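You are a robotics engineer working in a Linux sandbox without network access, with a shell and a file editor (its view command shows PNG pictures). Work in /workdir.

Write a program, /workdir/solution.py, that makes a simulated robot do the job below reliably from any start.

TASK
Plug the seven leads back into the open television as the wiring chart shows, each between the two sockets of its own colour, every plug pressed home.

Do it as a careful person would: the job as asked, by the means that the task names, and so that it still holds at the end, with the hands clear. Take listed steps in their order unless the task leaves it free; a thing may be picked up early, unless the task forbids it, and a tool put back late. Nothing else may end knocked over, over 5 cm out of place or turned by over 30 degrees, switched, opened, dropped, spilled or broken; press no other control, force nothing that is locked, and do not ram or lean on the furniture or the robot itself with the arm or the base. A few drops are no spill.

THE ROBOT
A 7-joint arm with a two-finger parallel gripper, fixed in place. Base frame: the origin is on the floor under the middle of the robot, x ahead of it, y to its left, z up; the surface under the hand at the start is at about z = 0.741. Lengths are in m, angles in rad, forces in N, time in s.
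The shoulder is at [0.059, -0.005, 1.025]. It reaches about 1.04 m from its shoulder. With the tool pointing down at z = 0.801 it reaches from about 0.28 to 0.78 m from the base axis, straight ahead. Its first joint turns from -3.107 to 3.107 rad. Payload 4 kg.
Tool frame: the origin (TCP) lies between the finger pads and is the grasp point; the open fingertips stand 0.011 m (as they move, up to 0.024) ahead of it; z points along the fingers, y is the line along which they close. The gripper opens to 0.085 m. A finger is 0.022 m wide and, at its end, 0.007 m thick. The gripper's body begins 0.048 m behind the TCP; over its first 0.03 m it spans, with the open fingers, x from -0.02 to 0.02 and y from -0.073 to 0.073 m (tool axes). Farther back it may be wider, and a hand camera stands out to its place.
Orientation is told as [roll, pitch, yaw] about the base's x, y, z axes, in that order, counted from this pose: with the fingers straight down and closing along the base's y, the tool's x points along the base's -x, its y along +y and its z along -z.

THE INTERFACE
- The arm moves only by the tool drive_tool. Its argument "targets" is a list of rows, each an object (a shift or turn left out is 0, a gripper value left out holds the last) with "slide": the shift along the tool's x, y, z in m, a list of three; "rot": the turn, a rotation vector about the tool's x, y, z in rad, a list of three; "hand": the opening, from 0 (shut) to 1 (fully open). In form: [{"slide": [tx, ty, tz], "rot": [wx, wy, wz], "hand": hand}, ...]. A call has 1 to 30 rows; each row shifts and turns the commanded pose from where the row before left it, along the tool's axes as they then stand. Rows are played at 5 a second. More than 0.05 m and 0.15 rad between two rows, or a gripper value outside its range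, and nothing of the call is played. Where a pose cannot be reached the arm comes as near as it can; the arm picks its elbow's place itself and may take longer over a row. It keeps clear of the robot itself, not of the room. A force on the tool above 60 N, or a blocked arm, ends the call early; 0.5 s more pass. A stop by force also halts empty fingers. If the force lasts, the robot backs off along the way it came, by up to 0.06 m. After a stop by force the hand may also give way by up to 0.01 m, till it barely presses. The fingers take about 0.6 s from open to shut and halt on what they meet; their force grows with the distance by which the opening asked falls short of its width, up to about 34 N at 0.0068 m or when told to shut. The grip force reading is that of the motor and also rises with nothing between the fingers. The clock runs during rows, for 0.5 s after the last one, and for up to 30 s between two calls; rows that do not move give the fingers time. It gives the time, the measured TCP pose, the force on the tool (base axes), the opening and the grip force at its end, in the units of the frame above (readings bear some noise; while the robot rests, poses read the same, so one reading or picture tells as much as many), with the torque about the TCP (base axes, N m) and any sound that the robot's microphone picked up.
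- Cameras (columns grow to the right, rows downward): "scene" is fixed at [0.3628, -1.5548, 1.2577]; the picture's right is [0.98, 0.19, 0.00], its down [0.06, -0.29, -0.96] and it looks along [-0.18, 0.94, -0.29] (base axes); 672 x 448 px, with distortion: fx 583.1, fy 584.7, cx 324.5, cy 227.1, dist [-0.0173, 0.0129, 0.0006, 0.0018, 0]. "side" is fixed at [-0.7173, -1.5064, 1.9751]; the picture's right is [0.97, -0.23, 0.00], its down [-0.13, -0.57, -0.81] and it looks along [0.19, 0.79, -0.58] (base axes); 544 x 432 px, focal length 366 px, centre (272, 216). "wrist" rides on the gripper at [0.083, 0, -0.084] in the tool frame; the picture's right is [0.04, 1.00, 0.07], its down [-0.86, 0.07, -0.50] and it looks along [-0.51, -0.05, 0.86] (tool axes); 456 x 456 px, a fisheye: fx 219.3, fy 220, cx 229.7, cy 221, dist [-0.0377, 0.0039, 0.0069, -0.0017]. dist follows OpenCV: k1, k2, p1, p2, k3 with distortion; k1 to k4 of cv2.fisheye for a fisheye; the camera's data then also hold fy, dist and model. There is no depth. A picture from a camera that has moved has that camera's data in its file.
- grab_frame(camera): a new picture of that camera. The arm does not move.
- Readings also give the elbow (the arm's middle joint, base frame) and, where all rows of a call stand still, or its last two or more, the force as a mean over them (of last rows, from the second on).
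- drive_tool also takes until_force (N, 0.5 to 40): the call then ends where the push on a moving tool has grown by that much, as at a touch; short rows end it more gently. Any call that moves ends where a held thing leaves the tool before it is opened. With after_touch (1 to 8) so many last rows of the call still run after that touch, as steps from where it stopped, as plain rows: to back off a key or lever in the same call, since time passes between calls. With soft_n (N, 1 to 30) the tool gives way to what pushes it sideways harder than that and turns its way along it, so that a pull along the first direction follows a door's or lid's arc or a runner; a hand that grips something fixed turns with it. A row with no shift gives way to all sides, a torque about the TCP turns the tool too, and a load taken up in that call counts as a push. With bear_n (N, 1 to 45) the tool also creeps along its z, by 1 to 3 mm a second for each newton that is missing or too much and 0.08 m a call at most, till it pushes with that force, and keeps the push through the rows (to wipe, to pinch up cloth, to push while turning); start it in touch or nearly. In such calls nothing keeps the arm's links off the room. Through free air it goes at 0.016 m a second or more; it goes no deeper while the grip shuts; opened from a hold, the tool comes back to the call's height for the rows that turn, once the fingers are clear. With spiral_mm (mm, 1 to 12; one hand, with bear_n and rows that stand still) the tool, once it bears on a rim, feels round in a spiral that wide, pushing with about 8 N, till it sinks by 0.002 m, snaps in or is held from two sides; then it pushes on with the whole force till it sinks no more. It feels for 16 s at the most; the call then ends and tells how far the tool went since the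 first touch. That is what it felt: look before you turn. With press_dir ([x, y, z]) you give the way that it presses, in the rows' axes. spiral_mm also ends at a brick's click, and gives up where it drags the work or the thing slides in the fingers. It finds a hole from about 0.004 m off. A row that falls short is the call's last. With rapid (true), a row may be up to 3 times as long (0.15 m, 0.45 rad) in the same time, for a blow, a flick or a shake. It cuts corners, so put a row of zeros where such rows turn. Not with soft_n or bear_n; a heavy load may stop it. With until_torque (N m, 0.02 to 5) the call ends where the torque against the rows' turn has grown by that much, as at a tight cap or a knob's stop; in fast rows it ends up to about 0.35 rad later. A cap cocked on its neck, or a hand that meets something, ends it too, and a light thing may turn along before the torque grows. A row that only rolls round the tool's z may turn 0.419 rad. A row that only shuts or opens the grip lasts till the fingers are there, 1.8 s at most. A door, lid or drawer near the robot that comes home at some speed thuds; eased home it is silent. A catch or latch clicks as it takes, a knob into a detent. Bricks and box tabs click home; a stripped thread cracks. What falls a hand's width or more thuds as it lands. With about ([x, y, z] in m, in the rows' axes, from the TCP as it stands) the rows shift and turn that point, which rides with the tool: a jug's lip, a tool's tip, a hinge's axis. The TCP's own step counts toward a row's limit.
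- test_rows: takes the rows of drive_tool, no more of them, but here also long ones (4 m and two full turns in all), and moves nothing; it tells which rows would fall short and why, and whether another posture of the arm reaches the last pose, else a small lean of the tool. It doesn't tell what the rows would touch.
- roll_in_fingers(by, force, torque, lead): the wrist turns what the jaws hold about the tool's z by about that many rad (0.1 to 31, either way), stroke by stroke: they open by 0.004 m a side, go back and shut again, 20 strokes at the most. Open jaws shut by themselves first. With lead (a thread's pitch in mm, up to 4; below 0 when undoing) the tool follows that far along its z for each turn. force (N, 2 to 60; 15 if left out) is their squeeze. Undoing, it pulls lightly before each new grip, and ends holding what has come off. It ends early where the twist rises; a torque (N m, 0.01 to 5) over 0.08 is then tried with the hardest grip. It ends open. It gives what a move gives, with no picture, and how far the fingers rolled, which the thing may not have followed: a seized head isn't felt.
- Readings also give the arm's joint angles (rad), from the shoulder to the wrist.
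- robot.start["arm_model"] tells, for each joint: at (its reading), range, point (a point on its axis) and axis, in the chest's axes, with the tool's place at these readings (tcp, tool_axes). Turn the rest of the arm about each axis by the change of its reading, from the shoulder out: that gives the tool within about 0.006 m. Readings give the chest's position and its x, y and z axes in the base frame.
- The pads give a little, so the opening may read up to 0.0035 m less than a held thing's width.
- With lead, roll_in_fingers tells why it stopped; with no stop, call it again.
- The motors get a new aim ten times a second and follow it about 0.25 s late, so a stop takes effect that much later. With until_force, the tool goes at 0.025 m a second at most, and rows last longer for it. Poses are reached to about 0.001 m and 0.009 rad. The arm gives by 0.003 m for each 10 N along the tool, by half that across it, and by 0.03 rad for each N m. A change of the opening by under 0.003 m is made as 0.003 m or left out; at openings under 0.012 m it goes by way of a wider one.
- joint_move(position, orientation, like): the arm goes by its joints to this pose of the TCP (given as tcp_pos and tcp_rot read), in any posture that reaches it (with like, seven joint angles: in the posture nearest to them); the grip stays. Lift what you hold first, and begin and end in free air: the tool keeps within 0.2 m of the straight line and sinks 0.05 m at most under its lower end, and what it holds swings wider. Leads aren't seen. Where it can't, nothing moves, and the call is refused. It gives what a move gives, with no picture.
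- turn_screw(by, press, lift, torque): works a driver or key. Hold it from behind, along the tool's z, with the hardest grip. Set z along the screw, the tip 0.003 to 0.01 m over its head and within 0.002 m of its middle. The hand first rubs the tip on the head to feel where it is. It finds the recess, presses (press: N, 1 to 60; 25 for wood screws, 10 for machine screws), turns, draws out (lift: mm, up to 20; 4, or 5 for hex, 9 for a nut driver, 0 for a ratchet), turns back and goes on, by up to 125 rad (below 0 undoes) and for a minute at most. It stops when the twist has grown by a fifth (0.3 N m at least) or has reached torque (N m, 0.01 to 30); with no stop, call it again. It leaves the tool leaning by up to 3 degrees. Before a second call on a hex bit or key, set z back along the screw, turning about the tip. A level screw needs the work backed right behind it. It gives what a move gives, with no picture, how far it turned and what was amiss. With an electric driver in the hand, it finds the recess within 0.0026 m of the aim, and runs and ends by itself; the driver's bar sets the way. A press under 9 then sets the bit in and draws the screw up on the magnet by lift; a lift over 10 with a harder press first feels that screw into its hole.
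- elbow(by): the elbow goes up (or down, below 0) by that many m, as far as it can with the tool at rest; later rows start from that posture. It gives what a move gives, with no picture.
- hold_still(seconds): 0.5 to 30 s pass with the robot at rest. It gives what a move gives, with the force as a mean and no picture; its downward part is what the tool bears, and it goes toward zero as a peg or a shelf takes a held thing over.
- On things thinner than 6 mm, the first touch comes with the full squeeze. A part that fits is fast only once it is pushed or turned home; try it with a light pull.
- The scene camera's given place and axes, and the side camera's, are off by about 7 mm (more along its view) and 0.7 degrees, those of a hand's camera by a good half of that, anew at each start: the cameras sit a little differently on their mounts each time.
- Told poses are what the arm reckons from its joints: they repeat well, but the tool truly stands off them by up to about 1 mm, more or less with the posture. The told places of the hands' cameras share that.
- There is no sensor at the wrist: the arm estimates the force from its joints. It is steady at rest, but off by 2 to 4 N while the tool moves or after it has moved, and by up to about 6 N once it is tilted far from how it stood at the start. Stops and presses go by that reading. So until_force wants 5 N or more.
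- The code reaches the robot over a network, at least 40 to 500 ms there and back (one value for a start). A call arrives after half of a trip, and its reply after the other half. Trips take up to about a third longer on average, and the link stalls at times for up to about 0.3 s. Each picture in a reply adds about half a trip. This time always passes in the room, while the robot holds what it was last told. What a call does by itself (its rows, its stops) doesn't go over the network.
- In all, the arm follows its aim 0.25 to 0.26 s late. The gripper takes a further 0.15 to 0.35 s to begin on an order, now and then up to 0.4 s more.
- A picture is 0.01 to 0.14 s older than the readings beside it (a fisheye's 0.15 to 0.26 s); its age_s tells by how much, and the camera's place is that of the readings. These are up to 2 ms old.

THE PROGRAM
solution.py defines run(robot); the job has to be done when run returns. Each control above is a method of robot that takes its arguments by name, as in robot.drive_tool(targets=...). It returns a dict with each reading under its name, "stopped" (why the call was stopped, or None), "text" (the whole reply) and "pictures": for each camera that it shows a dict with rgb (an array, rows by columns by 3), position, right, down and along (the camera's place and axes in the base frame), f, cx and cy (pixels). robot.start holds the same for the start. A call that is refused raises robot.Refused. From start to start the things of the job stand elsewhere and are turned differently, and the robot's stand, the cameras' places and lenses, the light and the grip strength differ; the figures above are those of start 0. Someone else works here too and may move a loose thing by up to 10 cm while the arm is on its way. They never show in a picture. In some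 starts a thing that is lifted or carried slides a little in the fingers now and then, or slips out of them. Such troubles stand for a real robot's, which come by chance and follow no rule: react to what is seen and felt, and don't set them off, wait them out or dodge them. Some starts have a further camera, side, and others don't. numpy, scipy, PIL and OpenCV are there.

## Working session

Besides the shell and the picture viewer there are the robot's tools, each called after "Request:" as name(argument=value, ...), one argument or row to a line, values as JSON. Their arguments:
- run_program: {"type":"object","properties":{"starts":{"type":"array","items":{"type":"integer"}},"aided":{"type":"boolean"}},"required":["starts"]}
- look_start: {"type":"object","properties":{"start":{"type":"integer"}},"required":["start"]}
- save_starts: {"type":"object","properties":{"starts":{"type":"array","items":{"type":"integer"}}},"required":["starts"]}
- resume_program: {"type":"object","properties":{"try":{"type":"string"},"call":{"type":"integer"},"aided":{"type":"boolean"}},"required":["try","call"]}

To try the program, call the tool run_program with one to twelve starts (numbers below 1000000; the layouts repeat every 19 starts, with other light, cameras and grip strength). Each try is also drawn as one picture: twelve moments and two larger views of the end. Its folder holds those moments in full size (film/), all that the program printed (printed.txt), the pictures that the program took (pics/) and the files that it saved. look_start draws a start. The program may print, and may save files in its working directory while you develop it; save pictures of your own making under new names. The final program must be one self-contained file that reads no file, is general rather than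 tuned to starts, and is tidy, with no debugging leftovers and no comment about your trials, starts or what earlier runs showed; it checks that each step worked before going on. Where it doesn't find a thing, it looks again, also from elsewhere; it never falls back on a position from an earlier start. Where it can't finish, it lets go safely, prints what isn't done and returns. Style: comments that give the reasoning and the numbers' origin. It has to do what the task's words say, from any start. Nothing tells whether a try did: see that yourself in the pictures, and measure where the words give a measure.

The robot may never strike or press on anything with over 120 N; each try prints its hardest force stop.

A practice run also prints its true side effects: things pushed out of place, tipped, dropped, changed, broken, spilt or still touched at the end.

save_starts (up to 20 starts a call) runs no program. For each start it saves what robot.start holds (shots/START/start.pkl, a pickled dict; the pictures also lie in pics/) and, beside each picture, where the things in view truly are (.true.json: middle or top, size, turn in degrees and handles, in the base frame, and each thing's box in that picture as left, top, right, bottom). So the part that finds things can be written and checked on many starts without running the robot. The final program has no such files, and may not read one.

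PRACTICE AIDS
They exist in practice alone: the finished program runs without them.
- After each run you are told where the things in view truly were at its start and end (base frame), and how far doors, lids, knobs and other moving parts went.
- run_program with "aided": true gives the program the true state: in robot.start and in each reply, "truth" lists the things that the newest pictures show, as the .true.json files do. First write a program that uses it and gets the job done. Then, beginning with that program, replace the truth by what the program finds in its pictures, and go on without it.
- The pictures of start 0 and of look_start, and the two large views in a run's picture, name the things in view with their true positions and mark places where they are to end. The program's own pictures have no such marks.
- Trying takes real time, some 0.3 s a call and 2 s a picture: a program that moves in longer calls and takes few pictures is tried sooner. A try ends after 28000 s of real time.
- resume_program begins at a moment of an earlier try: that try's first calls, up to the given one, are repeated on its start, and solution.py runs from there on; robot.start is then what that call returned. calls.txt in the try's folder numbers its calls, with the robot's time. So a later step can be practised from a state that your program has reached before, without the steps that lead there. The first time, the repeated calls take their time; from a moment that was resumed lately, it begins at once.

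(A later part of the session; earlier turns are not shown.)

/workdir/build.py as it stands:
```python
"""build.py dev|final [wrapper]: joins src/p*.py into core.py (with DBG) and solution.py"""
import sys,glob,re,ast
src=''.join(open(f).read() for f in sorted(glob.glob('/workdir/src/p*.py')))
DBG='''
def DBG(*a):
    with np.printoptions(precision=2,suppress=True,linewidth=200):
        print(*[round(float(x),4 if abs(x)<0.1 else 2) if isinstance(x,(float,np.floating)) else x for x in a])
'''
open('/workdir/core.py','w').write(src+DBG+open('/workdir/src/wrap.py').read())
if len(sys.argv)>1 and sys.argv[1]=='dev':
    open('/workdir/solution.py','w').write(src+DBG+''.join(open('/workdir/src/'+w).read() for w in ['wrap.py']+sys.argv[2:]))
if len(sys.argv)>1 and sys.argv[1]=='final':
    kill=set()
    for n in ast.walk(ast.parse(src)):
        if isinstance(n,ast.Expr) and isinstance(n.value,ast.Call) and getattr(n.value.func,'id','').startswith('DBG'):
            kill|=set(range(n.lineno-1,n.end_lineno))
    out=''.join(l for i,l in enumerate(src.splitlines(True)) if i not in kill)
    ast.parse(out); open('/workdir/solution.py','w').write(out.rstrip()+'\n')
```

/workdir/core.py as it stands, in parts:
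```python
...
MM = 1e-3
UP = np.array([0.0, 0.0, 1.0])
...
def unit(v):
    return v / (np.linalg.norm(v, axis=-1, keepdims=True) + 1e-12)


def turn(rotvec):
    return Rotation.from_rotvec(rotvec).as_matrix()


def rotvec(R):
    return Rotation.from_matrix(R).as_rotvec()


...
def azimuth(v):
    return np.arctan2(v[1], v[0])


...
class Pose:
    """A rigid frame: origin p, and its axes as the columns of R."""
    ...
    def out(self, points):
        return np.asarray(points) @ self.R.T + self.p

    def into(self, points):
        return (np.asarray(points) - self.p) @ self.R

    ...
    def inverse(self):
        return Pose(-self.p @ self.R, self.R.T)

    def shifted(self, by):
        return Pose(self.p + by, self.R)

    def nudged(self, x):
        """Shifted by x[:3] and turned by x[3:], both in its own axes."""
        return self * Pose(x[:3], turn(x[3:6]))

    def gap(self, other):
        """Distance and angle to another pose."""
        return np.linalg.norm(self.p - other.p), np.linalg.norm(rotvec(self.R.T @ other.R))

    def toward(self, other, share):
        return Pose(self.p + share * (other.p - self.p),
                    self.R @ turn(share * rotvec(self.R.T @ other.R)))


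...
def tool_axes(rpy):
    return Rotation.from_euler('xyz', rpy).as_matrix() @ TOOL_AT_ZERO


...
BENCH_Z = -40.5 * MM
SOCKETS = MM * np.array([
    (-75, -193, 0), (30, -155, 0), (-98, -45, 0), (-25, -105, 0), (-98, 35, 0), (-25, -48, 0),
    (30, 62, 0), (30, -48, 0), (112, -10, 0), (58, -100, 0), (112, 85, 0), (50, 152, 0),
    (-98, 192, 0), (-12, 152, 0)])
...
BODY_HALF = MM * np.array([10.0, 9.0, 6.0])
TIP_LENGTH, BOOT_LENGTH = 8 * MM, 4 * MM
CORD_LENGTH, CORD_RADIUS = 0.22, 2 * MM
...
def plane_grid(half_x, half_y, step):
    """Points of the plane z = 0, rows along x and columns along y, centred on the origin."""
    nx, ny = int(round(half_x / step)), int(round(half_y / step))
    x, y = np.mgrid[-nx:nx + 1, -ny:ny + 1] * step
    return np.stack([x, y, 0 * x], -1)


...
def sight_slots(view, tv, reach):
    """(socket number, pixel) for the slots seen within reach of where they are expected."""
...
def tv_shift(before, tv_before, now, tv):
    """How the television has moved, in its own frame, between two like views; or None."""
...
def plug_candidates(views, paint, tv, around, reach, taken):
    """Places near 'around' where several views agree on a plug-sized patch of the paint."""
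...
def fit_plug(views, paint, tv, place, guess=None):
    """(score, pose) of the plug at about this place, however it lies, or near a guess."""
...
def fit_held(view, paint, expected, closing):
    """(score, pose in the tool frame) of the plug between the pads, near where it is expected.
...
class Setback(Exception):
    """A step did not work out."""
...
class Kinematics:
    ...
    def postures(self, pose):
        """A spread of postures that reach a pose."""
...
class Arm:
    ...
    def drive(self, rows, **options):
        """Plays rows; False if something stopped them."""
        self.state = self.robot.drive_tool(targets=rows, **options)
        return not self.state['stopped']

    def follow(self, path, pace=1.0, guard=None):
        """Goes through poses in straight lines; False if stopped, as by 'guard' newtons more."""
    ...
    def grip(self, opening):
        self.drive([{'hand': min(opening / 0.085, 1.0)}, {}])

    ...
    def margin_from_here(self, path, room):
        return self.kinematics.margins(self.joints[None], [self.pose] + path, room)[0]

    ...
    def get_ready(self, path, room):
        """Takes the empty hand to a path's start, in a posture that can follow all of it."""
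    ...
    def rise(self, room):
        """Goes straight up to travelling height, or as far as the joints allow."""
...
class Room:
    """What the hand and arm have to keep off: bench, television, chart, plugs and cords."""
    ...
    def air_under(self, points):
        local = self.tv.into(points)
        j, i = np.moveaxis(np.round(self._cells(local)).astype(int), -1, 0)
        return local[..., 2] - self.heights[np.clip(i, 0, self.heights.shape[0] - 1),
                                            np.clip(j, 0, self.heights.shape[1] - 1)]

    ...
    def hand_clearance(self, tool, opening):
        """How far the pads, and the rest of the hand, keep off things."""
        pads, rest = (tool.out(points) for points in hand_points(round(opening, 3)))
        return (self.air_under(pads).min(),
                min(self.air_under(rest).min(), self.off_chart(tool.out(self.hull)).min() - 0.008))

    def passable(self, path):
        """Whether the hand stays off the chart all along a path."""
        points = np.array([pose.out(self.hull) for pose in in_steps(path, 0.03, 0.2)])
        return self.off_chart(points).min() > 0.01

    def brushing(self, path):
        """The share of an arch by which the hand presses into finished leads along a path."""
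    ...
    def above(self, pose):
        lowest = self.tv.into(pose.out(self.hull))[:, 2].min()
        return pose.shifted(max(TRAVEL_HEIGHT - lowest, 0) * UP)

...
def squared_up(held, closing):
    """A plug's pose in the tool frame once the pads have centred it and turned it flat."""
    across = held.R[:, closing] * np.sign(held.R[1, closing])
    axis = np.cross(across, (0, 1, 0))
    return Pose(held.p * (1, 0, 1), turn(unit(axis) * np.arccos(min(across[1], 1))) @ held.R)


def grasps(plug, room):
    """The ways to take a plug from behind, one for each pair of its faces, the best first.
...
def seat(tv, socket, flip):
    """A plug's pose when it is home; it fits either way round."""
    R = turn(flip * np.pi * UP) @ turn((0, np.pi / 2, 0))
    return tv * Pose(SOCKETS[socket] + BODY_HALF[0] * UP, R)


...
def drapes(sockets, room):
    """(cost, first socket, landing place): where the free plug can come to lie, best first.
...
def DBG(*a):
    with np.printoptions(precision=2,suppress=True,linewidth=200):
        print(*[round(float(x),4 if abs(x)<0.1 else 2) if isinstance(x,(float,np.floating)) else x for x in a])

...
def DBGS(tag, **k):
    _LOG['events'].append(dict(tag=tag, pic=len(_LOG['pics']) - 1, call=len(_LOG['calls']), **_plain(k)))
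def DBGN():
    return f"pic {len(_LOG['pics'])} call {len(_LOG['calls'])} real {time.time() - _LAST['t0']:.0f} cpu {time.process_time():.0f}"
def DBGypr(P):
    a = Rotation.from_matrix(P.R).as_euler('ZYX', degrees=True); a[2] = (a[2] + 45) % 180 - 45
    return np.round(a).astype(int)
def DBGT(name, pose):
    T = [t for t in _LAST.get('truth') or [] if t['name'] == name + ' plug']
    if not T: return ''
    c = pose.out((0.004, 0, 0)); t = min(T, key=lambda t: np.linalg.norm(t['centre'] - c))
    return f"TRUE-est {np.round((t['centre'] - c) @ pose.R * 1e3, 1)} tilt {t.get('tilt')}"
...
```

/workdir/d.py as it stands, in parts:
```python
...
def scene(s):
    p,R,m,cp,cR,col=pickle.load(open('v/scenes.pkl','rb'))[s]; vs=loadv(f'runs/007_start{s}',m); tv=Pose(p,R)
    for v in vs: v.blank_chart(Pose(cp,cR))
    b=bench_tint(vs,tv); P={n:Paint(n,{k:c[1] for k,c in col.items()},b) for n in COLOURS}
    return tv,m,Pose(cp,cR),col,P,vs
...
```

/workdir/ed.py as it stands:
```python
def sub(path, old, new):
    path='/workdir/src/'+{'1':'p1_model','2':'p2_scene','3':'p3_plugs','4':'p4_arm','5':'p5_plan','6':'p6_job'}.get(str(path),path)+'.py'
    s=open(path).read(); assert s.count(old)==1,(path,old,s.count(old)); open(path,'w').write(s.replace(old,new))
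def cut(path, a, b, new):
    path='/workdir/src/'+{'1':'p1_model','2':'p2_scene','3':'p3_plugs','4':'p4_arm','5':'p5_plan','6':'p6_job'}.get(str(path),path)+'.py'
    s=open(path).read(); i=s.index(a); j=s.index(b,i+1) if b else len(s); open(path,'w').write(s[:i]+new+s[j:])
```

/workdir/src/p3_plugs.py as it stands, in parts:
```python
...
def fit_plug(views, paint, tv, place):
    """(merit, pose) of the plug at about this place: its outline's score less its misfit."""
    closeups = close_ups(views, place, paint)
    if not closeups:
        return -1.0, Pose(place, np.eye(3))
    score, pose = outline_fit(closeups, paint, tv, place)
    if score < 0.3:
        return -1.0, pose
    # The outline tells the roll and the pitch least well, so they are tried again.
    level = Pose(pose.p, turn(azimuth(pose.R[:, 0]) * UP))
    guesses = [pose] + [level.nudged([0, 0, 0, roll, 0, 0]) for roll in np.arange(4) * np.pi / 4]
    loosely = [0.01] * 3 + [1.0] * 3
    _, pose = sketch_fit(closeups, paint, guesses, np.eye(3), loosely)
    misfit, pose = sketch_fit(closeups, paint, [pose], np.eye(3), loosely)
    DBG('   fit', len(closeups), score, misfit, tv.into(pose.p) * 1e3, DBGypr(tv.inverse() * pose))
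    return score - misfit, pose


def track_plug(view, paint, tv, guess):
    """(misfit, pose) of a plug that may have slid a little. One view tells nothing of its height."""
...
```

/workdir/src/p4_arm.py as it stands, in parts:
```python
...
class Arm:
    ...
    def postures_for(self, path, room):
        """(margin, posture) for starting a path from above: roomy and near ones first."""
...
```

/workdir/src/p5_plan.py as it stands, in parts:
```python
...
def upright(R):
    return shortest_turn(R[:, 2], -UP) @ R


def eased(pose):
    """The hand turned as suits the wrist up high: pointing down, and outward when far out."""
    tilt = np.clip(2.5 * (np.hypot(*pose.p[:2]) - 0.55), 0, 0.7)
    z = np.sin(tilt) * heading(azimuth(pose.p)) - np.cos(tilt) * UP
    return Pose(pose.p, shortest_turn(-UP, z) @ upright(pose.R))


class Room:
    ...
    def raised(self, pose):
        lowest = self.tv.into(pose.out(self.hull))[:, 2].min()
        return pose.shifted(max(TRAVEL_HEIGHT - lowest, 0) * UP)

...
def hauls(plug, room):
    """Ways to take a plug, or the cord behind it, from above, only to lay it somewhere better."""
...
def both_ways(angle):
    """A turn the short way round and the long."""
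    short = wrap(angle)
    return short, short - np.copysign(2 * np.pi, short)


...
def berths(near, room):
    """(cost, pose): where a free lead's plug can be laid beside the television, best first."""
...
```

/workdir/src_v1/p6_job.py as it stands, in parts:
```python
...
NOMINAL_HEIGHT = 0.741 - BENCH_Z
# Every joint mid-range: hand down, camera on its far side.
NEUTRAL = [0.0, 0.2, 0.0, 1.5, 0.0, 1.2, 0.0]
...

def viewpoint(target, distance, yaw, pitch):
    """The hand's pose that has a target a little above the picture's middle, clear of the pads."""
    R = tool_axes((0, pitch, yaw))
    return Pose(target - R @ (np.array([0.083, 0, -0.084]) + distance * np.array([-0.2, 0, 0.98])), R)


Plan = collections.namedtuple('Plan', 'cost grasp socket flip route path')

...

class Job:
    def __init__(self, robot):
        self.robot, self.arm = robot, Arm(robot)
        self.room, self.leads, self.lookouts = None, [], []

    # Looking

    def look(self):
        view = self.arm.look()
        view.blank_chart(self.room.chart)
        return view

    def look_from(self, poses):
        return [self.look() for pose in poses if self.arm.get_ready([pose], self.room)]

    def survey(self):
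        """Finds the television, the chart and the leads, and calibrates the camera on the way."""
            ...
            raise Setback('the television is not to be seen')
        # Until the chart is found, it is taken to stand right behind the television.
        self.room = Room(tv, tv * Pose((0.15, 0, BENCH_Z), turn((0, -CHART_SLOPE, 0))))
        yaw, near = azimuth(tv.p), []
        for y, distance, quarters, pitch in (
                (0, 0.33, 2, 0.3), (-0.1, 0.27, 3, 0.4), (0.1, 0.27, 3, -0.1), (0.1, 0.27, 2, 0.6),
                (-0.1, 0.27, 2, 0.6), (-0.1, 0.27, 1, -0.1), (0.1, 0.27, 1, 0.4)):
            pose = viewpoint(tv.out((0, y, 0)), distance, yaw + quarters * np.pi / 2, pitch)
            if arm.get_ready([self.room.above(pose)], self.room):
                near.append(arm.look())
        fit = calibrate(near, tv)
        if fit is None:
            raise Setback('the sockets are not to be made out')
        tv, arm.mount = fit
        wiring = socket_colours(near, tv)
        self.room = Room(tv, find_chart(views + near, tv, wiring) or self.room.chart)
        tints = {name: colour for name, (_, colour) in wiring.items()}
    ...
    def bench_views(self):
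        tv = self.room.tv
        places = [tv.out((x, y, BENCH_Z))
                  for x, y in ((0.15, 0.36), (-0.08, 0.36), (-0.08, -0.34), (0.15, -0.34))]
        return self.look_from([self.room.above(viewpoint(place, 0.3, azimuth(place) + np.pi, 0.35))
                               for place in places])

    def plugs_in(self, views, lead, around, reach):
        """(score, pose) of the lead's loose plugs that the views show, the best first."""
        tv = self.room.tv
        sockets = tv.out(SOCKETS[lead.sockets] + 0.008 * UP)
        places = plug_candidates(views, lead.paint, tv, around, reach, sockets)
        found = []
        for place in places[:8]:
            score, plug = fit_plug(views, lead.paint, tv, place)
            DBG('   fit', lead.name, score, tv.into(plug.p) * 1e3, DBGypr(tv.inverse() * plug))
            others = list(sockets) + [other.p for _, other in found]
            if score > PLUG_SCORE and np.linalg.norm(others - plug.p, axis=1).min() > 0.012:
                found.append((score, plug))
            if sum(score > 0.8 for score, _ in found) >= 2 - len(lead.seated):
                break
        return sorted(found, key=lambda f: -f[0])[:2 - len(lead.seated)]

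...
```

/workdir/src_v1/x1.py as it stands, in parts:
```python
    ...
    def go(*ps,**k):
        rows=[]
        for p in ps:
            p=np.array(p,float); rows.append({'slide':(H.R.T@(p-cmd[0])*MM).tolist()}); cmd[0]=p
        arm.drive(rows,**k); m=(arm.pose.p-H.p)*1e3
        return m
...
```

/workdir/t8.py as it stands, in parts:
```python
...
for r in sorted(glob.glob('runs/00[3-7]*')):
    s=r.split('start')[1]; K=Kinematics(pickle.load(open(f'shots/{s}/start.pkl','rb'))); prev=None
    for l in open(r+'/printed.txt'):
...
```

```bash
cd /workdir; python3 - <<'E'
from ed import *
cut(6,'# Every joint mid-range','def viewpoint','''# Below this merit a fit is not taken for a plug; above the second it surely is one.
LEAST_MERIT, SURE_MERIT = 0.15, 0.5


''')
cut(6,'Plan = collections','class Job','''# A plug's way to the pose 'home': in a socket or, with no socket, on the ground. 'lying' is where
# the lead's other plug will then lie, if it is free.
Plan = collections.namedtuple('Plan', 'cost grasp socket home lying route')


def path_of(plan):
    """All the hand's way, from over the plug to its place and up again."""
    tool, end = plan.grasp.tool, plan.home * plan.grasp.held.inverse()
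    route = sum(plan.route(tool, plan.grasp.held, plan.home), [])
    return [tool.shifted(0.06 * UP), tool] + route + [end, end.shifted(0.04 * UP)]


class Lead:
    def __init__(self, name, sockets, paint):
        self.name, self.sockets, self.paint = name, sockets, paint
        self.seated = []        # the sockets that hold its plugs
        self.loose = []         # the poses of its other plugs, as far as they are known
        self.misses = 0         # how often it was taken in hand without a plug going in


''')
s=open('src/p6_job.py').read().replace('self.room.above(','self.room.raised('); open('src/p6_job.py','w').write(s)
sub(6,'''None, [], []
''','''None, [], []
        self.random = np.random.default_rng(0)
''')
cut(6,'    def plugs_in(',None,'''    def plugs_in(self, views, lead, around, reach, count):
        """Up to 'count' of the lead's loose plugs that the views show near a place, surest first."""
        tv = self.room.tv
        sockets = tv.out(SOCKETS[lead.sockets])
        seated = list(tv.out(SOCKETS[lead.seated] + BODY_HALF[0] * UP))
        places = [place for place in plug_candidates(views, lead.paint, tv, around, reach, seated)
                  if all(np.linalg.norm(place - anchor) < CORD_LENGTH + 0.03 for anchor in seated)]
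        found = []
        for place in places[:8]:
            merit, plug = fit_plug(views, lead.paint, tv, place)
            others = [*sockets - 0.002 * UP, *seated, *(other.p for _, other in found)]
            if merit > LEAST_MERIT and np.linalg.norm(others - plug.p, axis=1).min() > 0.012:
                found.append((merit, plug))
            if sum(merit > SURE_MERIT for merit, _ in found) >= count:
                break
        return [self.at_rest(plug) for _, plug in sorted(found, key=lambda f: -f[0])[:count]]

    def spot(self, lead, views):
        lead.loose = self.plugs_in(views, lead, self.room.tv.out((0.08, 0, 0)), (0.35, 0.65),
                                   2 - len(lead.seated))

    def at_rest(self, plug):
        """Evens out the noise of a fit where the plug plainly lies flat on the bench."""
        local = self.room.tv.inverse() * plug
        height = BENCH_Z + BODY_HALF[2]
        if abs(local.R[2, 2]) > np.cos(0.12) and local.p[2] < height + 1.5 * MM:
            local = Pose((*local.p[:2], height), turn(azimuth(local.R[:, 0]) * UP))
        return self.room.tv * local

    def tv_views(self, count):
        """Pictures from the first so many places that the television was surveyed from."""
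        return self.look_from([self.room.tv * tv.inverse() * view.tool
                               for view, tv in self.lookouts[:count]])

    def follow_tv(self):
        """Checks from above that the television, which lies loose, is where it was."""
        for _ in range(3):
            views = self.tv_views(1)
            shift = views and tv_shift(*self.lookouts[0], views[0], self.room.tv)
            DBG('   tv shift', shift and shift.p * 1e3, shift and rotvec(shift.R)[2])
            # The arm's own reckoning is off by up to a millimetre.
            if not shift or np.abs(shift.out(SOCKETS) - SOCKETS).max() < 1.5 * MM:
                break
            self.room.tv = self.room.tv * shift

    def close_views(self, plug):
        """Pictures of a plug from three sides, as low as the hand may go."""
        room, choices = self.room, []
        for yaw in azimuth(plug.p) + np.array([np.pi, 2.1, -2.1, 1.0, -1.0]):
            poses = []
            # The fingers stay beside the plug, where they do not hide it.
            for shift in ((-0.04, 0.1, 0), (-0.15, 0, 0), (-0.04, -0.1, 0)):
                R = tool_axes((0, 0, yaw))
                pose = eased(Pose(plug.p + R @ shift + 0.07 * UP, R))
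                while room.air_under(pose.out(room.hull)).min() < 0.04 or room.brushing([pose, pose]):
                    pose = pose.shifted(0.01 * UP)
                if room.passable([pose, pose]) and len(self.arm.kinematics.postures(pose)) > 5:
                    poses.append(pose)
            choices.append((sum(0.4 + plug.p[2] - pose.p[2] for pose in poses) - 0.02 * len(choices), poses))
        return self.look_from(max(choices, key=lambda choice: choice[0])[1])

    def inspect(self, lead, plug):
        """Finds a plug, and its neighbours, anew from close by, since they may have been moved."""
        views = self.close_views(plug)
        for other in self.leads:
            for near in [q for q in other.loose if q is plug or q.gap(plug)[0] < 0.07]:
                other.loose.remove(near)
                found = self.plugs_in(views, other, near.p, (0.11, 0.11), 1) if views else []
                DBGS('inspect', name=other.name, n=len(views), guess=near, found=found, seated=list(other.seated))
                DBG('   seen', other.name, len(views), [(self.room.tv.into(q.p) * 1e3).round(1) for q in [near] + found], [DBGypr(self.room.tv.inverse() * q) for q in found], [DBGT(other.name, q) for q in found])
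                other.loose += found
                if near is plug:
                    seen = found
        if not seen:
            lead.loose = []
            raise Setback('its plug is not where it was expected')
        return seen[0]

    def check_sockets(self):
        """Looks whether a plug has come out again: its socket's slot then shows."""
        views = self.tv_views(len(self.lookouts))
        slots = collections.Counter(k for view in views for k, _ in sight_slots(view, self.room.tv, 1.5 * MM))
        DBGS('check', n=len(views), seated=[k for lead in self.leads for k in lead.seated])
        DBG('slots', dict(slots))

    # Planning

    def furnish(self, without=()):
        self.room.furnish([k for lead in self.leads for k in lead.seated],
                          [plug for lead in self.leads for plug in lead.loose if plug not in without],
                          [lead.sockets for lead in self.leads if len(lead.seated) == 2])

    def routes(self, lead, cost, grasp, socket, home, lying):
        """The plans that bring a grasped plug to a pose, one for each way of turning."""
        tool, end = grasp.tool, home * grasp.held.inverse()
        for yaw in both_ways(azimuth(upright(end.R)[:, 0]) - azimuth(upright(tool.R)[:, 0])):
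            plan = Plan(cost + grasp.cost + 0.2 * abs(yaw), grasp, socket, home, lying, None)
            if not lead.seated:
                others = [other.p for other in lead.loose if other is not grasp.plug]
                trail = others[0] if others else (tool * grasp.held).out((-CORD_LENGTH / 2, 0, 0))
                # The free plug lands 45 mm too far out and is then drawn into line by its cord.
                yield plan._replace(route=functools.partial(
                    free_route, room=self.room, trail=trail, landing=lying.out((0.045, 0, 0)), yaw=yaw))
                continue
            anchor = self.room.tv.out(SOCKETS[lead.seated[0]])
            for orbit in both_ways(azimuth(home.p - anchor) - azimuth(tool.p - anchor)):
                # An arch swung round by an angle is twisted by twice that, less the plug's turn.
                twist = ((2 * orbit - yaw) / 4) ** 2 + 3 * max(abs(orbit) - np.pi, 0)
                yield plan._replace(cost=plan.cost + twist, route=functools.partial(
                    tethered_route, anchor=anchor, orbit=orbit, yaw=yaw))

    def to_sockets(self, lead, ways):
        for socket, other in (lead.sockets, lead.sockets[::-1]):
            if socket not in lead.seated:
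                cost, lying = (0, None) if lead.seated else drapes(socket, other, self.room)[0]
                for grasp, flip in itertools.product(ways, (0, 1)):
                    yield from self.routes(lead, cost, grasp, socket, seat(self.room.tv, socket, flip), lying)

    def to_ground(self, lead, ways):
        """Plans that lay a plug where it is easy to take: a detour, priced above all sound plans."""
        room = self.room
        for grasp in ways:
            places = drapes(lead.seated[0], sum(lead.sockets) - lead.seated[0], room) if lead.seated \\
                else berths(grasp.tool.p, room)
            for cost, place in places[:5]:
                spin = turn((azimuth(place.R[:, 0]) - azimuth(grasp.plug.R[:, 0])) * UP)
                home = Pose(place.p, spin @ grasp.plug.R)
                pads, rest = room.hand_clearance(home * grasp.held.inverse(), grasp.width + 0.01)
                air = min(pads, rest - 0.003, room.air_under(home.out(PLUG_HULL)).min())
                home = home.shifted(np.clip(0.002 - air, 0, 0.03) * UP)
                lying = None if lead.seated else place.nudged([-CORD_LENGTH - 0.028, 0, 0, 0, 0, np.pi])
                useless = 4.0 * (home.gap(grasp.plug)[0] < 0.02)
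                yield from self.routes(lead, 12 + cost + useless, grasp, None, home, lying)

    def choose(self, lead, plans, margin_of):
        """The cheapest plan that the hand has room for and the arm can follow, or None."""
        room, best = self.room, None
        # What has failed is not simply done again: each miss blurs the costs some more.
        blur = collections.defaultdict(lambda: self.random.uniform(0, min(lead.misses, 4)))
        plans = [plan._replace(cost=plan.cost + blur[id(plan.grasp)] + blur[plan.home.out((1, 1, 1)).tobytes()])
                 for plan in plans]
        for plan in sorted(plans, key=lambda plan: plan.cost):
            if best and plan.cost > best.cost:
                break
            path = path_of(plan)
            if room.hand_clearance(path[-2], plan.grasp.width + 0.01)[1] < 0.003 or not room.passable(path):
                continue
            cost = plan.cost + 2 * room.brushing(path)
            if best is None or cost < best.cost:
                margin = margin_of(path)
                cost += 15 * max(0.2 - margin, 0)
                if margin > 0.03 and (best is None or cost < best.cost):
                    best = plan._replace(cost=cost)
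                    DBG('    option', cost, 'margin', margin, 'brush', room.brushing(path))
        DBGP(best, room.tv)
        return best

    def plan(self, lead):
        firm, rough = [], []
        for plug in lead.loose:
            self.furnish([plug])
            firm += grasps(plug, self.room)
            rough += hauls(plug, self.room)
        self.furnish(lead.loose)
        plan = self.choose(lead, [*self.to_sockets(lead, firm), *self.to_ground(lead, rough)],
                           lambda path: max([-1] + [m for m, _ in self.arm.postures_for(path, self.room)]))
        if plan is None:
            raise Setback('there is no way to take its plug')
        return plan

    # Handling

    def take(self, lead, plan):
        """Lowers the open hand round a plug and closes it. Returns the plug's pose in the hand."""
        arm, room, grasp = self.arm, self.room, plan.grasp
        arm.grip(grasp.opening)
        if not arm.get_ready(path_of(plan), room):
            raise Setback('the arm did not get over its plug')
        # The hand's back may press on the cord and shift the plug, so it is watched on the way.
        plug, tool = grasp.plug, grasp.tool
        for height in (0.02, 0, 0, 0):
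            arm.follow([tool.shifted(height * UP)], 0.3, 8)
            misfit, seen = track_plug(self.look(), lead.paint, room.tv, plug)
            DBG('   near', height, misfit, (seen.p - plug.p) * 1e3, DBGypr(room.tv.inverse() * seen), bool(arm.state['stopped']), (arm.pose.p - tool.p) * 1e3, DBGT(lead.name, seen))
            DBGS('near', name=lead.name, guess=plug, plug=seen, h=height, seated=list(lead.seated))
            if misfit > 0.7:
                raise Setback('its plug went out of sight')
            plug = seen
            spin = turn(rotvec(plug.R @ grasp.plug.R.T) * UP)
            tool = Pose(plug.p + spin @ (grasp.tool.p - grasp.plug.p), spin @ grasp.tool.R)
            tool.p[2] = grasp.tool.p[2]
            if height:
                arm.follow([tool.shifted(height * UP)], 0.3)
            elif np.all(np.array(arm.pose.gap(tool)) < (2 * MM, 0.12)):
                break
        held = arm.pose.inverse() * plug
        arm.grip(0)
        DBG('   width', arm.opening, 'wanted', grasp.width, arm.force)
        if arm.opening < CORD_RADIUS:
            raise Setback('the fingers closed on nothing')
        return held

    def settle_grip(self, lead, grasp, held):
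        """Makes sure that the pads lie flat on the plug, and looks how it sits between them."""
        if abs(self.arm.opening - grasp.width) > MM:
            DBGS('badgrip', name=lead.name, view=self.look() and 0)
            self.arm.drive([{}] * 10)
            DBG('   width now', self.arm.opening)
        if abs(self.arm.opening - grasp.width) > 1.5 * MM:
            raise Setback('the pads did not close flat on its plug')
        return self.check_held(lead, grasp, squared_up(held, np.argmax(np.abs(grasp.held.R[1]))), 0)

    def check_held(self, lead, grasp, held, noise):
        """The plug's pose in the hand, looked at anew, as it may have slid."""
        if abs(self.arm.opening - grasp.width) > 2.5 * MM:
            raise Setback('its plug slipped in the fingers')
        view = self.arm.look()
        misfit, seen = fit_held(view, lead.paint, held)
        DBG('   held', misfit, held.into(seen.p) * 1e3, np.degrees(rotvec(held.R.T @ seen.R)), self.arm.opening, DBGT(lead.name, self.arm.pose * seen))
        DBGS('held', name=lead.name, guess=held, seen=seen)
        return squared_up(seen, np.argmax(np.abs(held.R[1]))) if held.gap(seen)[0] > noise else held

    def carry(self, plan, held):
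        arm = self.arm
        for path, guard in zip(plan.route(arm.pose, held, plan.home), (15, None, 15)):
            if path and not arm.follow(path, 0.4, guard):
                DBG('   carry stop', arm.state['stopped'], arm.force, arm.opening, arm.joints)
                raise Setback('the lead was held back or lost on the way')

    def feel(self, top, down):
        """Sets the plug down with about 7 N (the arm gives 3 mm). Returns how far it got past 'top'."""
        self.arm.follow([top.shifted(-0.003 * down), top.shifted(0.003 * down)], 0.07)
        reached = self.arm.pose.p - top.p
        return reached

    def push(self, down):
        """Pushes harder, 4 N at a time, until the plug snaps in, starts to pivot or 40 N are reached."""
        arm, start = self.arm, self.arm.pose
        # The arm gives more along the tool than across it, so the load is built up at a slant.
        slanted = unit(down + 0.55 * (start.R[:, 2] @ down) * start.R[:, 2])
        force = arm.force + 7 * down
        for way in [slanted] * 3 + [down] * 12:
            moved = arm.drive([{'slide': (0.002 * way @ start.R).tolist()}])
            load = (force - arm.force) @ down
            DBG('    push', (arm.pose.p - start.p) @ self.room.tv.R * 1e3, (arm.force - force) @ self.room.tv.R, arm.snapped)
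            if not moved or load > (14 if arm.snapped else 40) \\
                    or np.linalg.norm(np.cross(arm.pose.p - start.p, down)) > 2.5 * MM:
                break
        arm.drive([{'slide': (-0.45 * MM * max(load, 0) * slanted @ start.R).tolist()}])

    def press_home(self, plan, held):
        """Feels for the slot and presses the held plug in until it snaps.

        The first millimetre of a slot is free, so the tip is in it when it gets that much deeper
        than beside it. It is lifted between tries: dragged about, a plug pivots in the fingers.
        """
        arm, home, down = self.arm, plan.home, plan.home.R[:, 0]
        arm.snapped = False
        top = (home * held.inverse()).shifted(-TIP_LENGTH * down)
        DBGS('press', top=top, home=home, held=held, socket=plan.socket)
        beside = 0.006 * home.R[:, 2]
        if not arm.follow([top.shifted(beside - 0.007 * down)], 0.3, 10):
            raise Setback('something is in the way over its socket')
        for _ in range(3):
            depth = self.feel(top.shifted(beside), down) @ down
            top = top.shifted(depth * down)
            DBG('   level', depth * 1e3, arm.force)
            if depth < 1.8 * MM:
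                break
        else:
            raise Setback('its socket is not to be felt')
        # The aim is least sure in the direction of the lean, which the camera looks along.
        pads = unit(top.R[:, 1] - (top.R[:, 1] @ down) * down)
        grid = plane_grid(7 * MM, 5 * MM, 0.25 * MM)
        chance = np.exp(-np.hypot(grid[..., 0] / 1.2, grid[..., 1] / 0.7) / MM)
        offsets = grid @ np.array([np.cross(pads, down), pads, down])
        pushes = 0
        for _ in range(18):
            aim = top.shifted(offsets.reshape(-1, 3)[cv2.blur(chance, (9, 9)).argmax()])
            arm.follow([arm.pose.shifted(-0.008 * down), aim.shifted(-0.007 * down)], 0.1)
            depth = self.feel(aim, down) @ down
            tried = arm.pose.shifted(-depth * down)
            DBG('   feel', (tried.p - top.p) @ self.room.tv.R * 1e3, depth * 1e3, arm.force)
            if depth > 0.75 * MM:
                self.push(down)
                sunk = (arm.pose.p - top.p) @ down
                DBG('   pushed', (arm.pose.p - top.p) @ self.room.tv.R * 1e3, arm.snapped, arm.force)
                DBGS('pushed', pose=arm.pose, snapped=arm.snapped, top=top)
                if not arm.snapped and sunk > 4 * MM:
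                    # Half way in it stands by itself, and a fresh grip takes out any wedging.
                    arm.grip(plan.grasp.width + 0.008)
                    arm.follow([tried.shifted(0.002 * down)], 0.1)
                    arm.grip(0)
                    arm.follow([arm.pose.shifted(0.003 * down)], 0.1)
                    self.push(down)
                    DBG('   pushed again', (arm.pose.p - top.p) @ self.room.tv.R * 1e3, arm.snapped, arm.opening)
                pushes += 1
                if arm.snapped or pushes == 2 or sunk > 4 * MM:
                    break
            else:
                top = top.shifted(0.3 * depth * down)
            chance /= 1 + (1.4 * MM / (np.linalg.norm(top.p + offsets - tried.p, axis=-1) + 0.2 * MM)) ** 6
        if not arm.snapped:
            raise Setback('its plug did not snap in')

    def set_down(self, lead, grasp, held):
        """Lays a plug that cannot go on where it is easy to take again, or else where it is."""
        arm, room = self.arm, self.room
        if arm.opening < CORD_RADIUS:
            return
        plan = self.choose(lead, self.to_ground(lead, [grasp._replace(tool=arm.pose, held=held)]),
                           lambda path: arm.margin_from_here(path[2:], room))
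        if plan is None or not arm.follow(path_of(plan)[2:-1], 0.4, 15):
            air = min(room.hand_clearance(arm.pose, arm.opening)) - 0.015
            arm.follow([arm.pose.shifted(-max(air, 0) * UP)], 0.4, 8)
        else:
            lead.loose = [plug for plug in (plan.home, plan.lying) if plug]

    def let_go(self):
        """Opens the fingers and draws the hand up, out of the cords."""
        arm = self.arm
        arm.grip(max(arm.opening, 0.012) + 0.01)
        free = arm.follow([arm.pose.shifted(0.04 * UP)], 0.5, 8)
        free &= arm.follow([arm.pose.toward(self.room.above(arm.pose), 0.5)], 0.5, 10)
        DBG('   withdrew', free, arm.force)
        arm.rise(self.room)

    def plug_one(self, lead):
        """Takes one loose plug of a lead to its socket."""
        self.furnish()
        self.follow_tv()
        if not lead.loose:
            self.spot(lead, self.tv_views(5) + self.bench_views())
        if not lead.loose:
            raise Setback('its plug is not to be seen')
        inspected, plug = [], lead.loose[0] if len(lead.loose) == 1 else self.plan(lead).grasp.plug
        while plug not in inspected:
            inspected.append(self.inspect(lead, plug))
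            plan = self.plan(lead)
            plug = plan.grasp.plug
        try:
            held = self.take(lead, plan)
            lead.loose = []
            try:
                if plan.socket is None:
                    self.carry(plan, held)
                    self.arm.follow([plan.home * held.inverse()], 0.3, 6)
                    lead.loose.append(plan.home)
                    lead.misses += 1
                else:
                    held = self.settle_grip(lead, plan.grasp, held)
                    self.carry(plan, held)
                    held = self.check_held(lead, plan.grasp, held, 1.5 * MM)
                    self.press_home(plan, held)
                    lead.seated.append(plan.socket)
                    lead.misses = 0
            except Setback:
                self.set_down(lead, plan.grasp, held)
                raise
            lead.loose += [plan.lying] if plan.lying else []
        finally:
            self.let_go()

    def wire(self):
        for _ in range(2):
            for lead in self.leads:
                for _ in range(5):
                    if len(lead.seated) == 2:
                        break
                    DBG('==', lead.name, len(lead.seated), 't', self.arm.state['time_s'], DBGN())
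                    try:
                        self.plug_one(lead)
                    except Setback as setback:
                        print(f'{lead.name} lead: {setback}')
                        lead.misses += 1
            self.furnish()
            self.check_sockets()
            if all(len(lead.seated) == 2 for lead in self.leads):
                break


def run(robot):
    job = Job(robot)
    job.survey()
    job.wire()
    print('seated', {lead.name: len(lead.seated) for lead in job.leads})
''')
sub('wrap','def DBGT(','''def DBGP(p, tv):
    if p is None: return print('   plan none')
    g = p.grasp; k = p.route.keywords; end = p.home * g.held.inverse()
    DBG('   plan', p.cost, 'plug', (tv.into(g.plug.p)[:2] * 1e3).round().astype(int), 'GROUND' if p.socket is None else 'socket', (tv.into(p.home.p)[:2] * 1e3).round().astype(int), 'w', round(g.width * 1e3), 'slant', round(np.degrees(np.arctan2(g.held.R[0, 0], g.held.R[2, 0]))), 'g', g.cost, 'lean', (-end.R[:, 2] @ tv.R)[:2].round(1), 'lying', p.lying and (tv.into(p.lying.p)[:2] * 1e3).round().astype(int), 'yaw', k['yaw'], 'orbit', k.get('orbit'))
    DBGS('plan', plug=g.plug, tool=g.tool, held=g.held, home=p.home, socket=p.socket, lying=p.lying, width=g.width)
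def DBGT(''')
E
cat > t9.py <<'E'
# offline planner dry run
from d import *
import core,io,contextlib
class FR:
    Refused=Exception
for s in eval(sys.argv[1]):
    tv,m,ch,col,P,vs=scene(s); r=FR(); r.start=pickle.load(open(f'shots/{s}/start.pkl','rb'))
    job=Job(r); job.room=Room(tv,ch); job.leads=sorted([Lead(n,col[n][0],P[n]) for n in col],key=lambda lead: abs(SOCKETS[lead.sockets, 1].mean()))
    f=f'v/loose{s}.pkl'
    if os.path.exists(f) and len(sys.argv)<3:
        for l,x in zip(job.leads,pickle.load(open(f,'rb'))): l.loose=x
    else:
        with open(f'v/spot{s}.txt','w') as o, contextlib.redirect_stdout(o):
            for l in job.leads: print(l.name); job.spot(l,vs)
        pickle.dump([l.loose for l in job.leads],open(f,'wb'))
    print('START',s,tv.p,[len(l.loose) for l in job.leads])
    for l in job.leads:
        for k in range(4):
            if len(l.seated)==2: break
            t=time.time(); o=io.StringIO()
            try:
                with contextlib.redirect_stdout(o): plan=job.plan(l)
            except Setback as e: print(l.name,k,e); break
            L=o.getvalue().splitlines(); print(l.name[:3],len(l.seated),f'{time.time()-t:.0f}s',' '.join(L[-2].split()[2:]+L[-1].split()).replace('lying None ','').replace('orbit None','').replace('[ ','[').replace('margin','m').replace('brush','b'))
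            l.loose=[plan.lying] if plan.lying else []
            if plan.socket is None: l.loose.append(plan.home)
            else: l.seated.append(plan.socket)
        l.seated=list(l.sockets); l.loose=[]
E
python3 build.py; export OMP_NUM_THREADS=1 OPENBLAS_NUM_THREADS=1; (time python3 t9.py "[0]" > v/o1.txt 2>&1) & python3 t9.py "[6]" > v/o2.txt 2>&1; wait; cat v/o1.txt v/o2.txt; cat v/spot0.txt | tr -s ' '
```

```text
START 0 [ 0.4271 -0.1279  0.782 ] [2, 2, 2, 2, 2, 2, 2]
gre 0 0s m 0.27 b 0.0 plan 4.65 plug [156 423] socket [-25 -48] w 18 slant 27 g 1.95 lean [0.5 0. ] lying [-25 -248] yaw 0.17 
gre 1 0s m 0.36 b 0.0 plan 6.39 plug [-25 -248] socket [-98 35] w 12 slant -66 g 4.92 lean [-0. -0.9] yaw -0.0008 orbit -2.42
red 0 0s m 0.29 b 0.0 plan 3.57 plug [226 271] socket [30 62] w 18 slant 27 g 1.95 lean [0.5 0. ] lying [30 262] yaw 0.27 
red 1 0s m 0.38 b 0.0 plan 4.88 plug [30 262] socket [30 -48] w 12 slant 48 g 3.64 lean [-0. -0.7] yaw -3.14 orbit -3.14
blu 0 0s m 0.33 b 0.0 plan 3.6 plug [72 -391] socket [58 -100] w 18 slant 27 g 1.95 lean [0.5 0. ] lying [37 -299] yaw 0.12 
blu 1 0s m 0.38 b 0.0 plan 3.04 plug [37 -299] socket [112 -10] w 12 slant 42 g 2.1 lean [0. 0.7] yaw 3.25 orbit 2.71
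yel 0 0s m 0.33 b 0.46 plan 4.02 plug [160 -307] socket [-25 -105] w 18 slant 27 g 1.95 lean [0.5 0. ] lying [-25 -305] yaw 0.0994 
yel 1 0s m 0.35 b 0.0 plan 3.37 plug [-25 -305] socket [-98 -45] w 12 slant 42 g 2.1 lean [-0. -0.7] yaw -0.0008 orbit -2.26
pin 0 0s m 0.28 b 0.0 plan 3.16 plug [121 363] socket [50 152] w 18 slant 27 g 1.95 lean [0.5 0. ] lying [50 352] yaw 0.1 
pin 1 0s m 0.37 b 0.0 plan 2.85 plug [50 352] socket [112 85] w 12 slant 33 g 1.42 lean [0. 0.5] yaw 0.0008 orbit -2.39
bro 0 1s m 0.4 b 0.0769 plan 4.37 plug [-133 288] socket [-98 192] w 18 slant 36 g 2.38 lean [0.6 -0. ] lying [-77 391] yaw -3.03 
bro 1 0s m 0.1 b 0.0 plan 3.56 plug [-77 391] socket [-12 152] w 12 slant 27 g 1.14 lean [0. 0.5] yaw 0.11 orbit -1.9
whi 0 0s m 0.32 b 0.15 plan 2.18 plug [-173 -316] socket [30 -155] w 18 slant 24 g 1.24 lean [0.4 -0. ] lying [30 -355] yaw 0.0855 
whi 1 0s m 0.36 b 0.0 plan 1.79 plug [30 -355] socket [-75 -193] w 12 slant 33 g 1.42 lean [-0. -0.5] yaw -0.0008 orbit -1.22
START 6 [ 0.4194 -0.0987  0.7756] [2, 2, 2, 2, 2, 2, 2]
gre 0 0s m 0.25 b 0.0 plan 5.13 plug [105 407] socket [-25 -48] w 18 slant 27 g 1.95 lean [0.5 -0. ] lying [-4 -247] yaw -0.0309 
gre 1 0s m 0.25 b 0.0 plan 9.56 plug [-4 -247] socket [-98 35] w 12 slant -63 g 5.85 lean [-0. 0.9] yaw 3.04 orbit 3.76
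red 0 0s m 0.19 b 0.0 plan 4.22 plug [211 386] socket [30 62] w 18 slant 36 g 2.38 lean [0.6 0. ] lying [30 262] yaw -0.39 
red 1 0s m 0.38 b 0.0 plan 4.88 plug [30 262] socket [30 -48] w 12 slant 48 g 3.64 lean [0. -0.7] yaw -3.14 orbit -3.14
blu 0 0s m 0.32 b 0.0 plan 3.27 plug [154 -422] socket [58 -100] w 18 slant 27 g 1.95 lean [0.5 -0. ] lying [58 -300] yaw 0.0946 
blu 1 0s m 0.38 b 0.0 plan 2.84 plug [58 -300] socket [112 -10] w 12 slant 39 g 1.95 lean [-0. 0.6] yaw 3.14 orbit 2.6
yel 0 1s m 0.29 b 1.0 plan 7.62 plug [187 -245] socket [-98 -45] w 18 slant -48 g 3.09 lean [0.7 -0. ] lying [-77 -244] yaw -0.0711 
yel 1 0s m 0.43 b 0.0 plan 13.34 plug [-77 -244] GROUND [-98 -245] w 12 slant -90 g -1.5 lean [0. 0.] yaw -0.1 orbit -0.1
yel 1 0s m 0.2 b 0.0 plan 4.89 plug [-98 -245] socket [-25 -105] w 12 slant -63 g 4.67 lean [0. -0.9] yaw 0.0008 orbit 0.88
pin 0 0s m 0.32 b 0.0 plan 3.18 plug [173 339] socket [50 152] w 18 slant 27 g 1.95 lean [0.5 -0. ] lying [50 352] yaw 0.21 
pin 1 0s m 0.37 b 0.0 plan 2.85 plug [50 352] socket [112 85] w 12 slant 33 g 1.42 lean [0. 0.5] yaw -0.0007 orbit -2.39
bro 0 1s m 0.26 b 0.0769 plan 3.77 plug [106 278] socket [-98 192] w 18 slant 36 g 2.38 lean [0.6 0. ] lying [-77 391] yaw -0.036 
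bro 1 0s m 0.11 b 0.0 plan 3.5 plug [-77 391] socket [-12 152] w 12 slant 27 g 1.14 lean [-0. 0.5] yaw 0.1 orbit -1.9
whi 0 0s m 0.36 b 0.15 plan 2.93 plug [241 -264] socket [30 -155] w 18 slant 27 g 1.95 lean [0.5 0. ] lying [30 -355] yaw -0.34 
whi 1 0s m 0.36 b 0.0 plan 1.79 plug [30 -355] socket [-75 -193] w 12 slant 33 g 1.42 lean [0. -0.5] yaw 0.0007 orbit -1.22
green
 fit 4 0.56 0.65 [ -95.44 -194.59 -15.1 ] [ 61 -14 -36]
 fit 4 0.87 0.0877 [155.55 422.59 -34.76] [-9 -2 0]
 fit 4 0.81 0.16 [-101.97 459.76 -35.83] [173 -5 -3]
red
 fit 4 0.81 0.0989 [225.85 270.76 -34.14] [-15 -1 1]
 fit 4 0.81 0.073 [-24.09 337.7 -34.75] [166 -4 -3]
blue
 fit 4 1.02 0.0673 [ 72.09 -391.03 -33.33] [-7 0 -3]
 fit 4 0.92 0.21 [-181.27 -360.33 -36.28] [171 -3 2]
yellow
 fit 4 0.69 0.53 [ -25.76 -105.52 -2.32] [-173 4 34]
 fit 4 0.79 0.54 [-94.95 -44.95 -2.54] [-175 -7 17]
 fit 4 0.89 0.12 [ 159.83 -307.24 -33.87] [-6 0 -1]
 fit 4 0.89 0.15 [ -80.77 -278.47 -33.31] [173 -3 1]
pink
 fit 4 1.04 0.0847 [121.15 363.38 -34.62] [-6 0 2]
 fit 4 0.96 0.0975 [-117.6 387.28 -34.91] [175 -2 -2]
brown
 fit 4 0.98 0.0816 [109.95 259.03 -35.26] [-8 -2 1]
 fit 4 0.93 0.16 [-132.55 287.74 -36.37] [174 -2 -1]
white
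 fit 4 0.83 0.085 [ 85.72 -339.65 -33.5 ] [-5 2 -4]
 fit 4 0.33 0.4 [-111.04 7.06 -11.04] [107 16 -42]
 fit 4 0.7 0.41 [ -69.75 -190.76 4.83] [-51 -31 112]
 fit 4 0.7 0.52 [ 28.82 -154.56 0.93] [-17 -21 11]
 fit 4 0.82 0.2 [-172.94 -315.98 -33.06] [-5 7 -4]
real	0m38.591s
user	0m37.847s
sys	0m0.403s
```

```bash
cd /workdir; python3 - <<'E'
from ed import *
sub(3,'''    # The outline tells the roll and the pitch least well, so they are tried again.
    level = Pose(pose.p, turn(azimuth(pose.R[:, 0]) * UP))
    guesses = [pose] + [level.nudged([0, 0, 0, roll, 0, 0]) for roll in np.arange(4) * np.pi / 4]
''','''    # The outline tells least well how a plug is rolled and pitched and which end is which.
    level = Pose(pose.p, turn(azimuth(pose.R[:, 0]) * UP))
    guesses = [pose, level.nudged([0, 0, 0, 0, 0, np.pi])]
    guesses += [level.nudged([0, 0, 0, roll, 0, 0]) for roll in np.arange(4) * np.pi / 4]
''')
sub(6,'''        sockets = tv.out(SOCKETS[lead.sockets])
''','')
sub(6,'''            others = [*sockets - 0.002 * UP, *seated, *(other.p for _, other in found)]
''','''            others = [*tv.out(SOCKETS - 0.005 * UP), *seated, *(other.p for _, other in found)]
''')
E
python3 build.py dev; export OMP_NUM_THREADS=1 OPENBLAS_NUM_THREADS=1; (python3 t9.py "[1,2,3]" > v/o1.txt 2>&1) & python3 t9.py "[4,5,7]" > v/o2.txt 2>&1; wait; cat v/o1.txt v/o2.txt | awk '$8!="plan" || $9>6 || $5<0.12'
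```

```text
START 1 [ 0.5207 -0.2136  0.7853] [2, 2, 2, 2, 2, 2, 2]
gre 0 1s m 0.11 b 0.0 plan 6.4 plug [167 411] socket [-25 -48] w 18 slant 36 g 2.38 lean [0.6 -0. ] lying [-25 -248] yaw 0.042 
gre 1 0s m 0.0847 b 0.0 plan 7.46 plug [-25 -248] socket [-98 35] w 12 slant -66 g 4.92 lean [-0. 0.9] yaw -3.14 orbit -2.42
red 1 0s m 0.29 b 0.46 plan 6.23 plug [9 261] socket [30 -48] w 12 slant -60 g 4.13 lean [0. -0.9] yaw 3.04 orbit 3.04
START 2 [ 0.4921 -0.0313  0.7718] [2, 2, 2, 2, 2, 2, 2]
gre 1 0s m 0.37 b 0.0 plan 6.39 plug [-25 -248] socket [-98 35] w 12 slant -66 g 4.92 lean [-0. -0.9] yaw -0.0014 orbit -2.42
START 3 [0.4561 0.0364 0.7734] [2, 2, 2, 2, 2, 2, 2]
gre 1 0s m 0.36 b 0.0 plan 6.39 plug [-25 -248] socket [-98 35] w 12 slant -66 g 4.92 lean [0. -0.9] yaw 0.0005 orbit -2.42
red 1 0s m 0.13 b 0.46 plan 7.67 plug [51 261] socket [30 -48] w 12 slant -60 g 4.13 lean [-0. -0.9] yaw 3.25 orbit 3.25
blu 0 1s m 0.0571 b 0.38 plan 9.42 plug [237 -384] socket [58 -100] w 18 slant -51 g 3.45 lean [-0.8 0. ] lying [16 -296] yaw -2.76 
yel 0 1s m 0.3 b 0.0 plan 12.62 plug [-126 -269] GROUND [160 -360] w 18 slant -90 g -1.5 lean [0. -0.] lying [-88 -360] yaw 3.07 
START 4 [ 0.46   -0.2065  0.7871] [2, 2, 2, 2, 2, 2, 2]
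gre 1 0s m 0.22 b 0.0 plan 9.03 plug [-25 -248] socket [-98 35] w 12 slant -66 g 4.92 lean [-0. 0.9] yaw 3.14 orbit 3.86
red 1 0s m 0.27 b 0.46 plan 6.67 plug [51 261] socket [30 -48] w 12 slant -60 g 4.13 lean [0. -0.9] yaw 3.25 orbit 3.25
START 5 [ 0.4839 -0.0222  0.7705] [2, 2, 2, 2, 2, 2, 2]
gre 1 0s m 0.36 b 0.0 plan 6.39 plug [-25 -248] socket [-98 35] w 12 slant -66 g 4.92 lean [-0. -0.9] yaw -0.0009 orbit -2.42
bro 0 1s m 0.17 b 0.23 plan 6.39 plug [176 224] socket [-98 192] w 18 slant -57 g 4.23 lean [0.8 0. ] lying [-77 391] yaw 0.17 
START 7 [ 0.373  -0.07    0.7726] [2, 2, 2, 2, 2, 2, 2]
gre 1 0s m 0.23 b 0.0 plan 6.39 plug [-25 -248] socket [-98 35] w 12 slant -66 g 4.92 lean [-0. -0.9] yaw -0.0002 orbit -2.42
yel 0 1s m 0.32 b 0.54 plan 6.54 plug [265 -200] socket [-25 -105] w 18 slant 36 g 2.38 lean [0.6 -0. ] lying [-25 -305] yaw -0.31 
yellow 1 there is no way to take its plug
```

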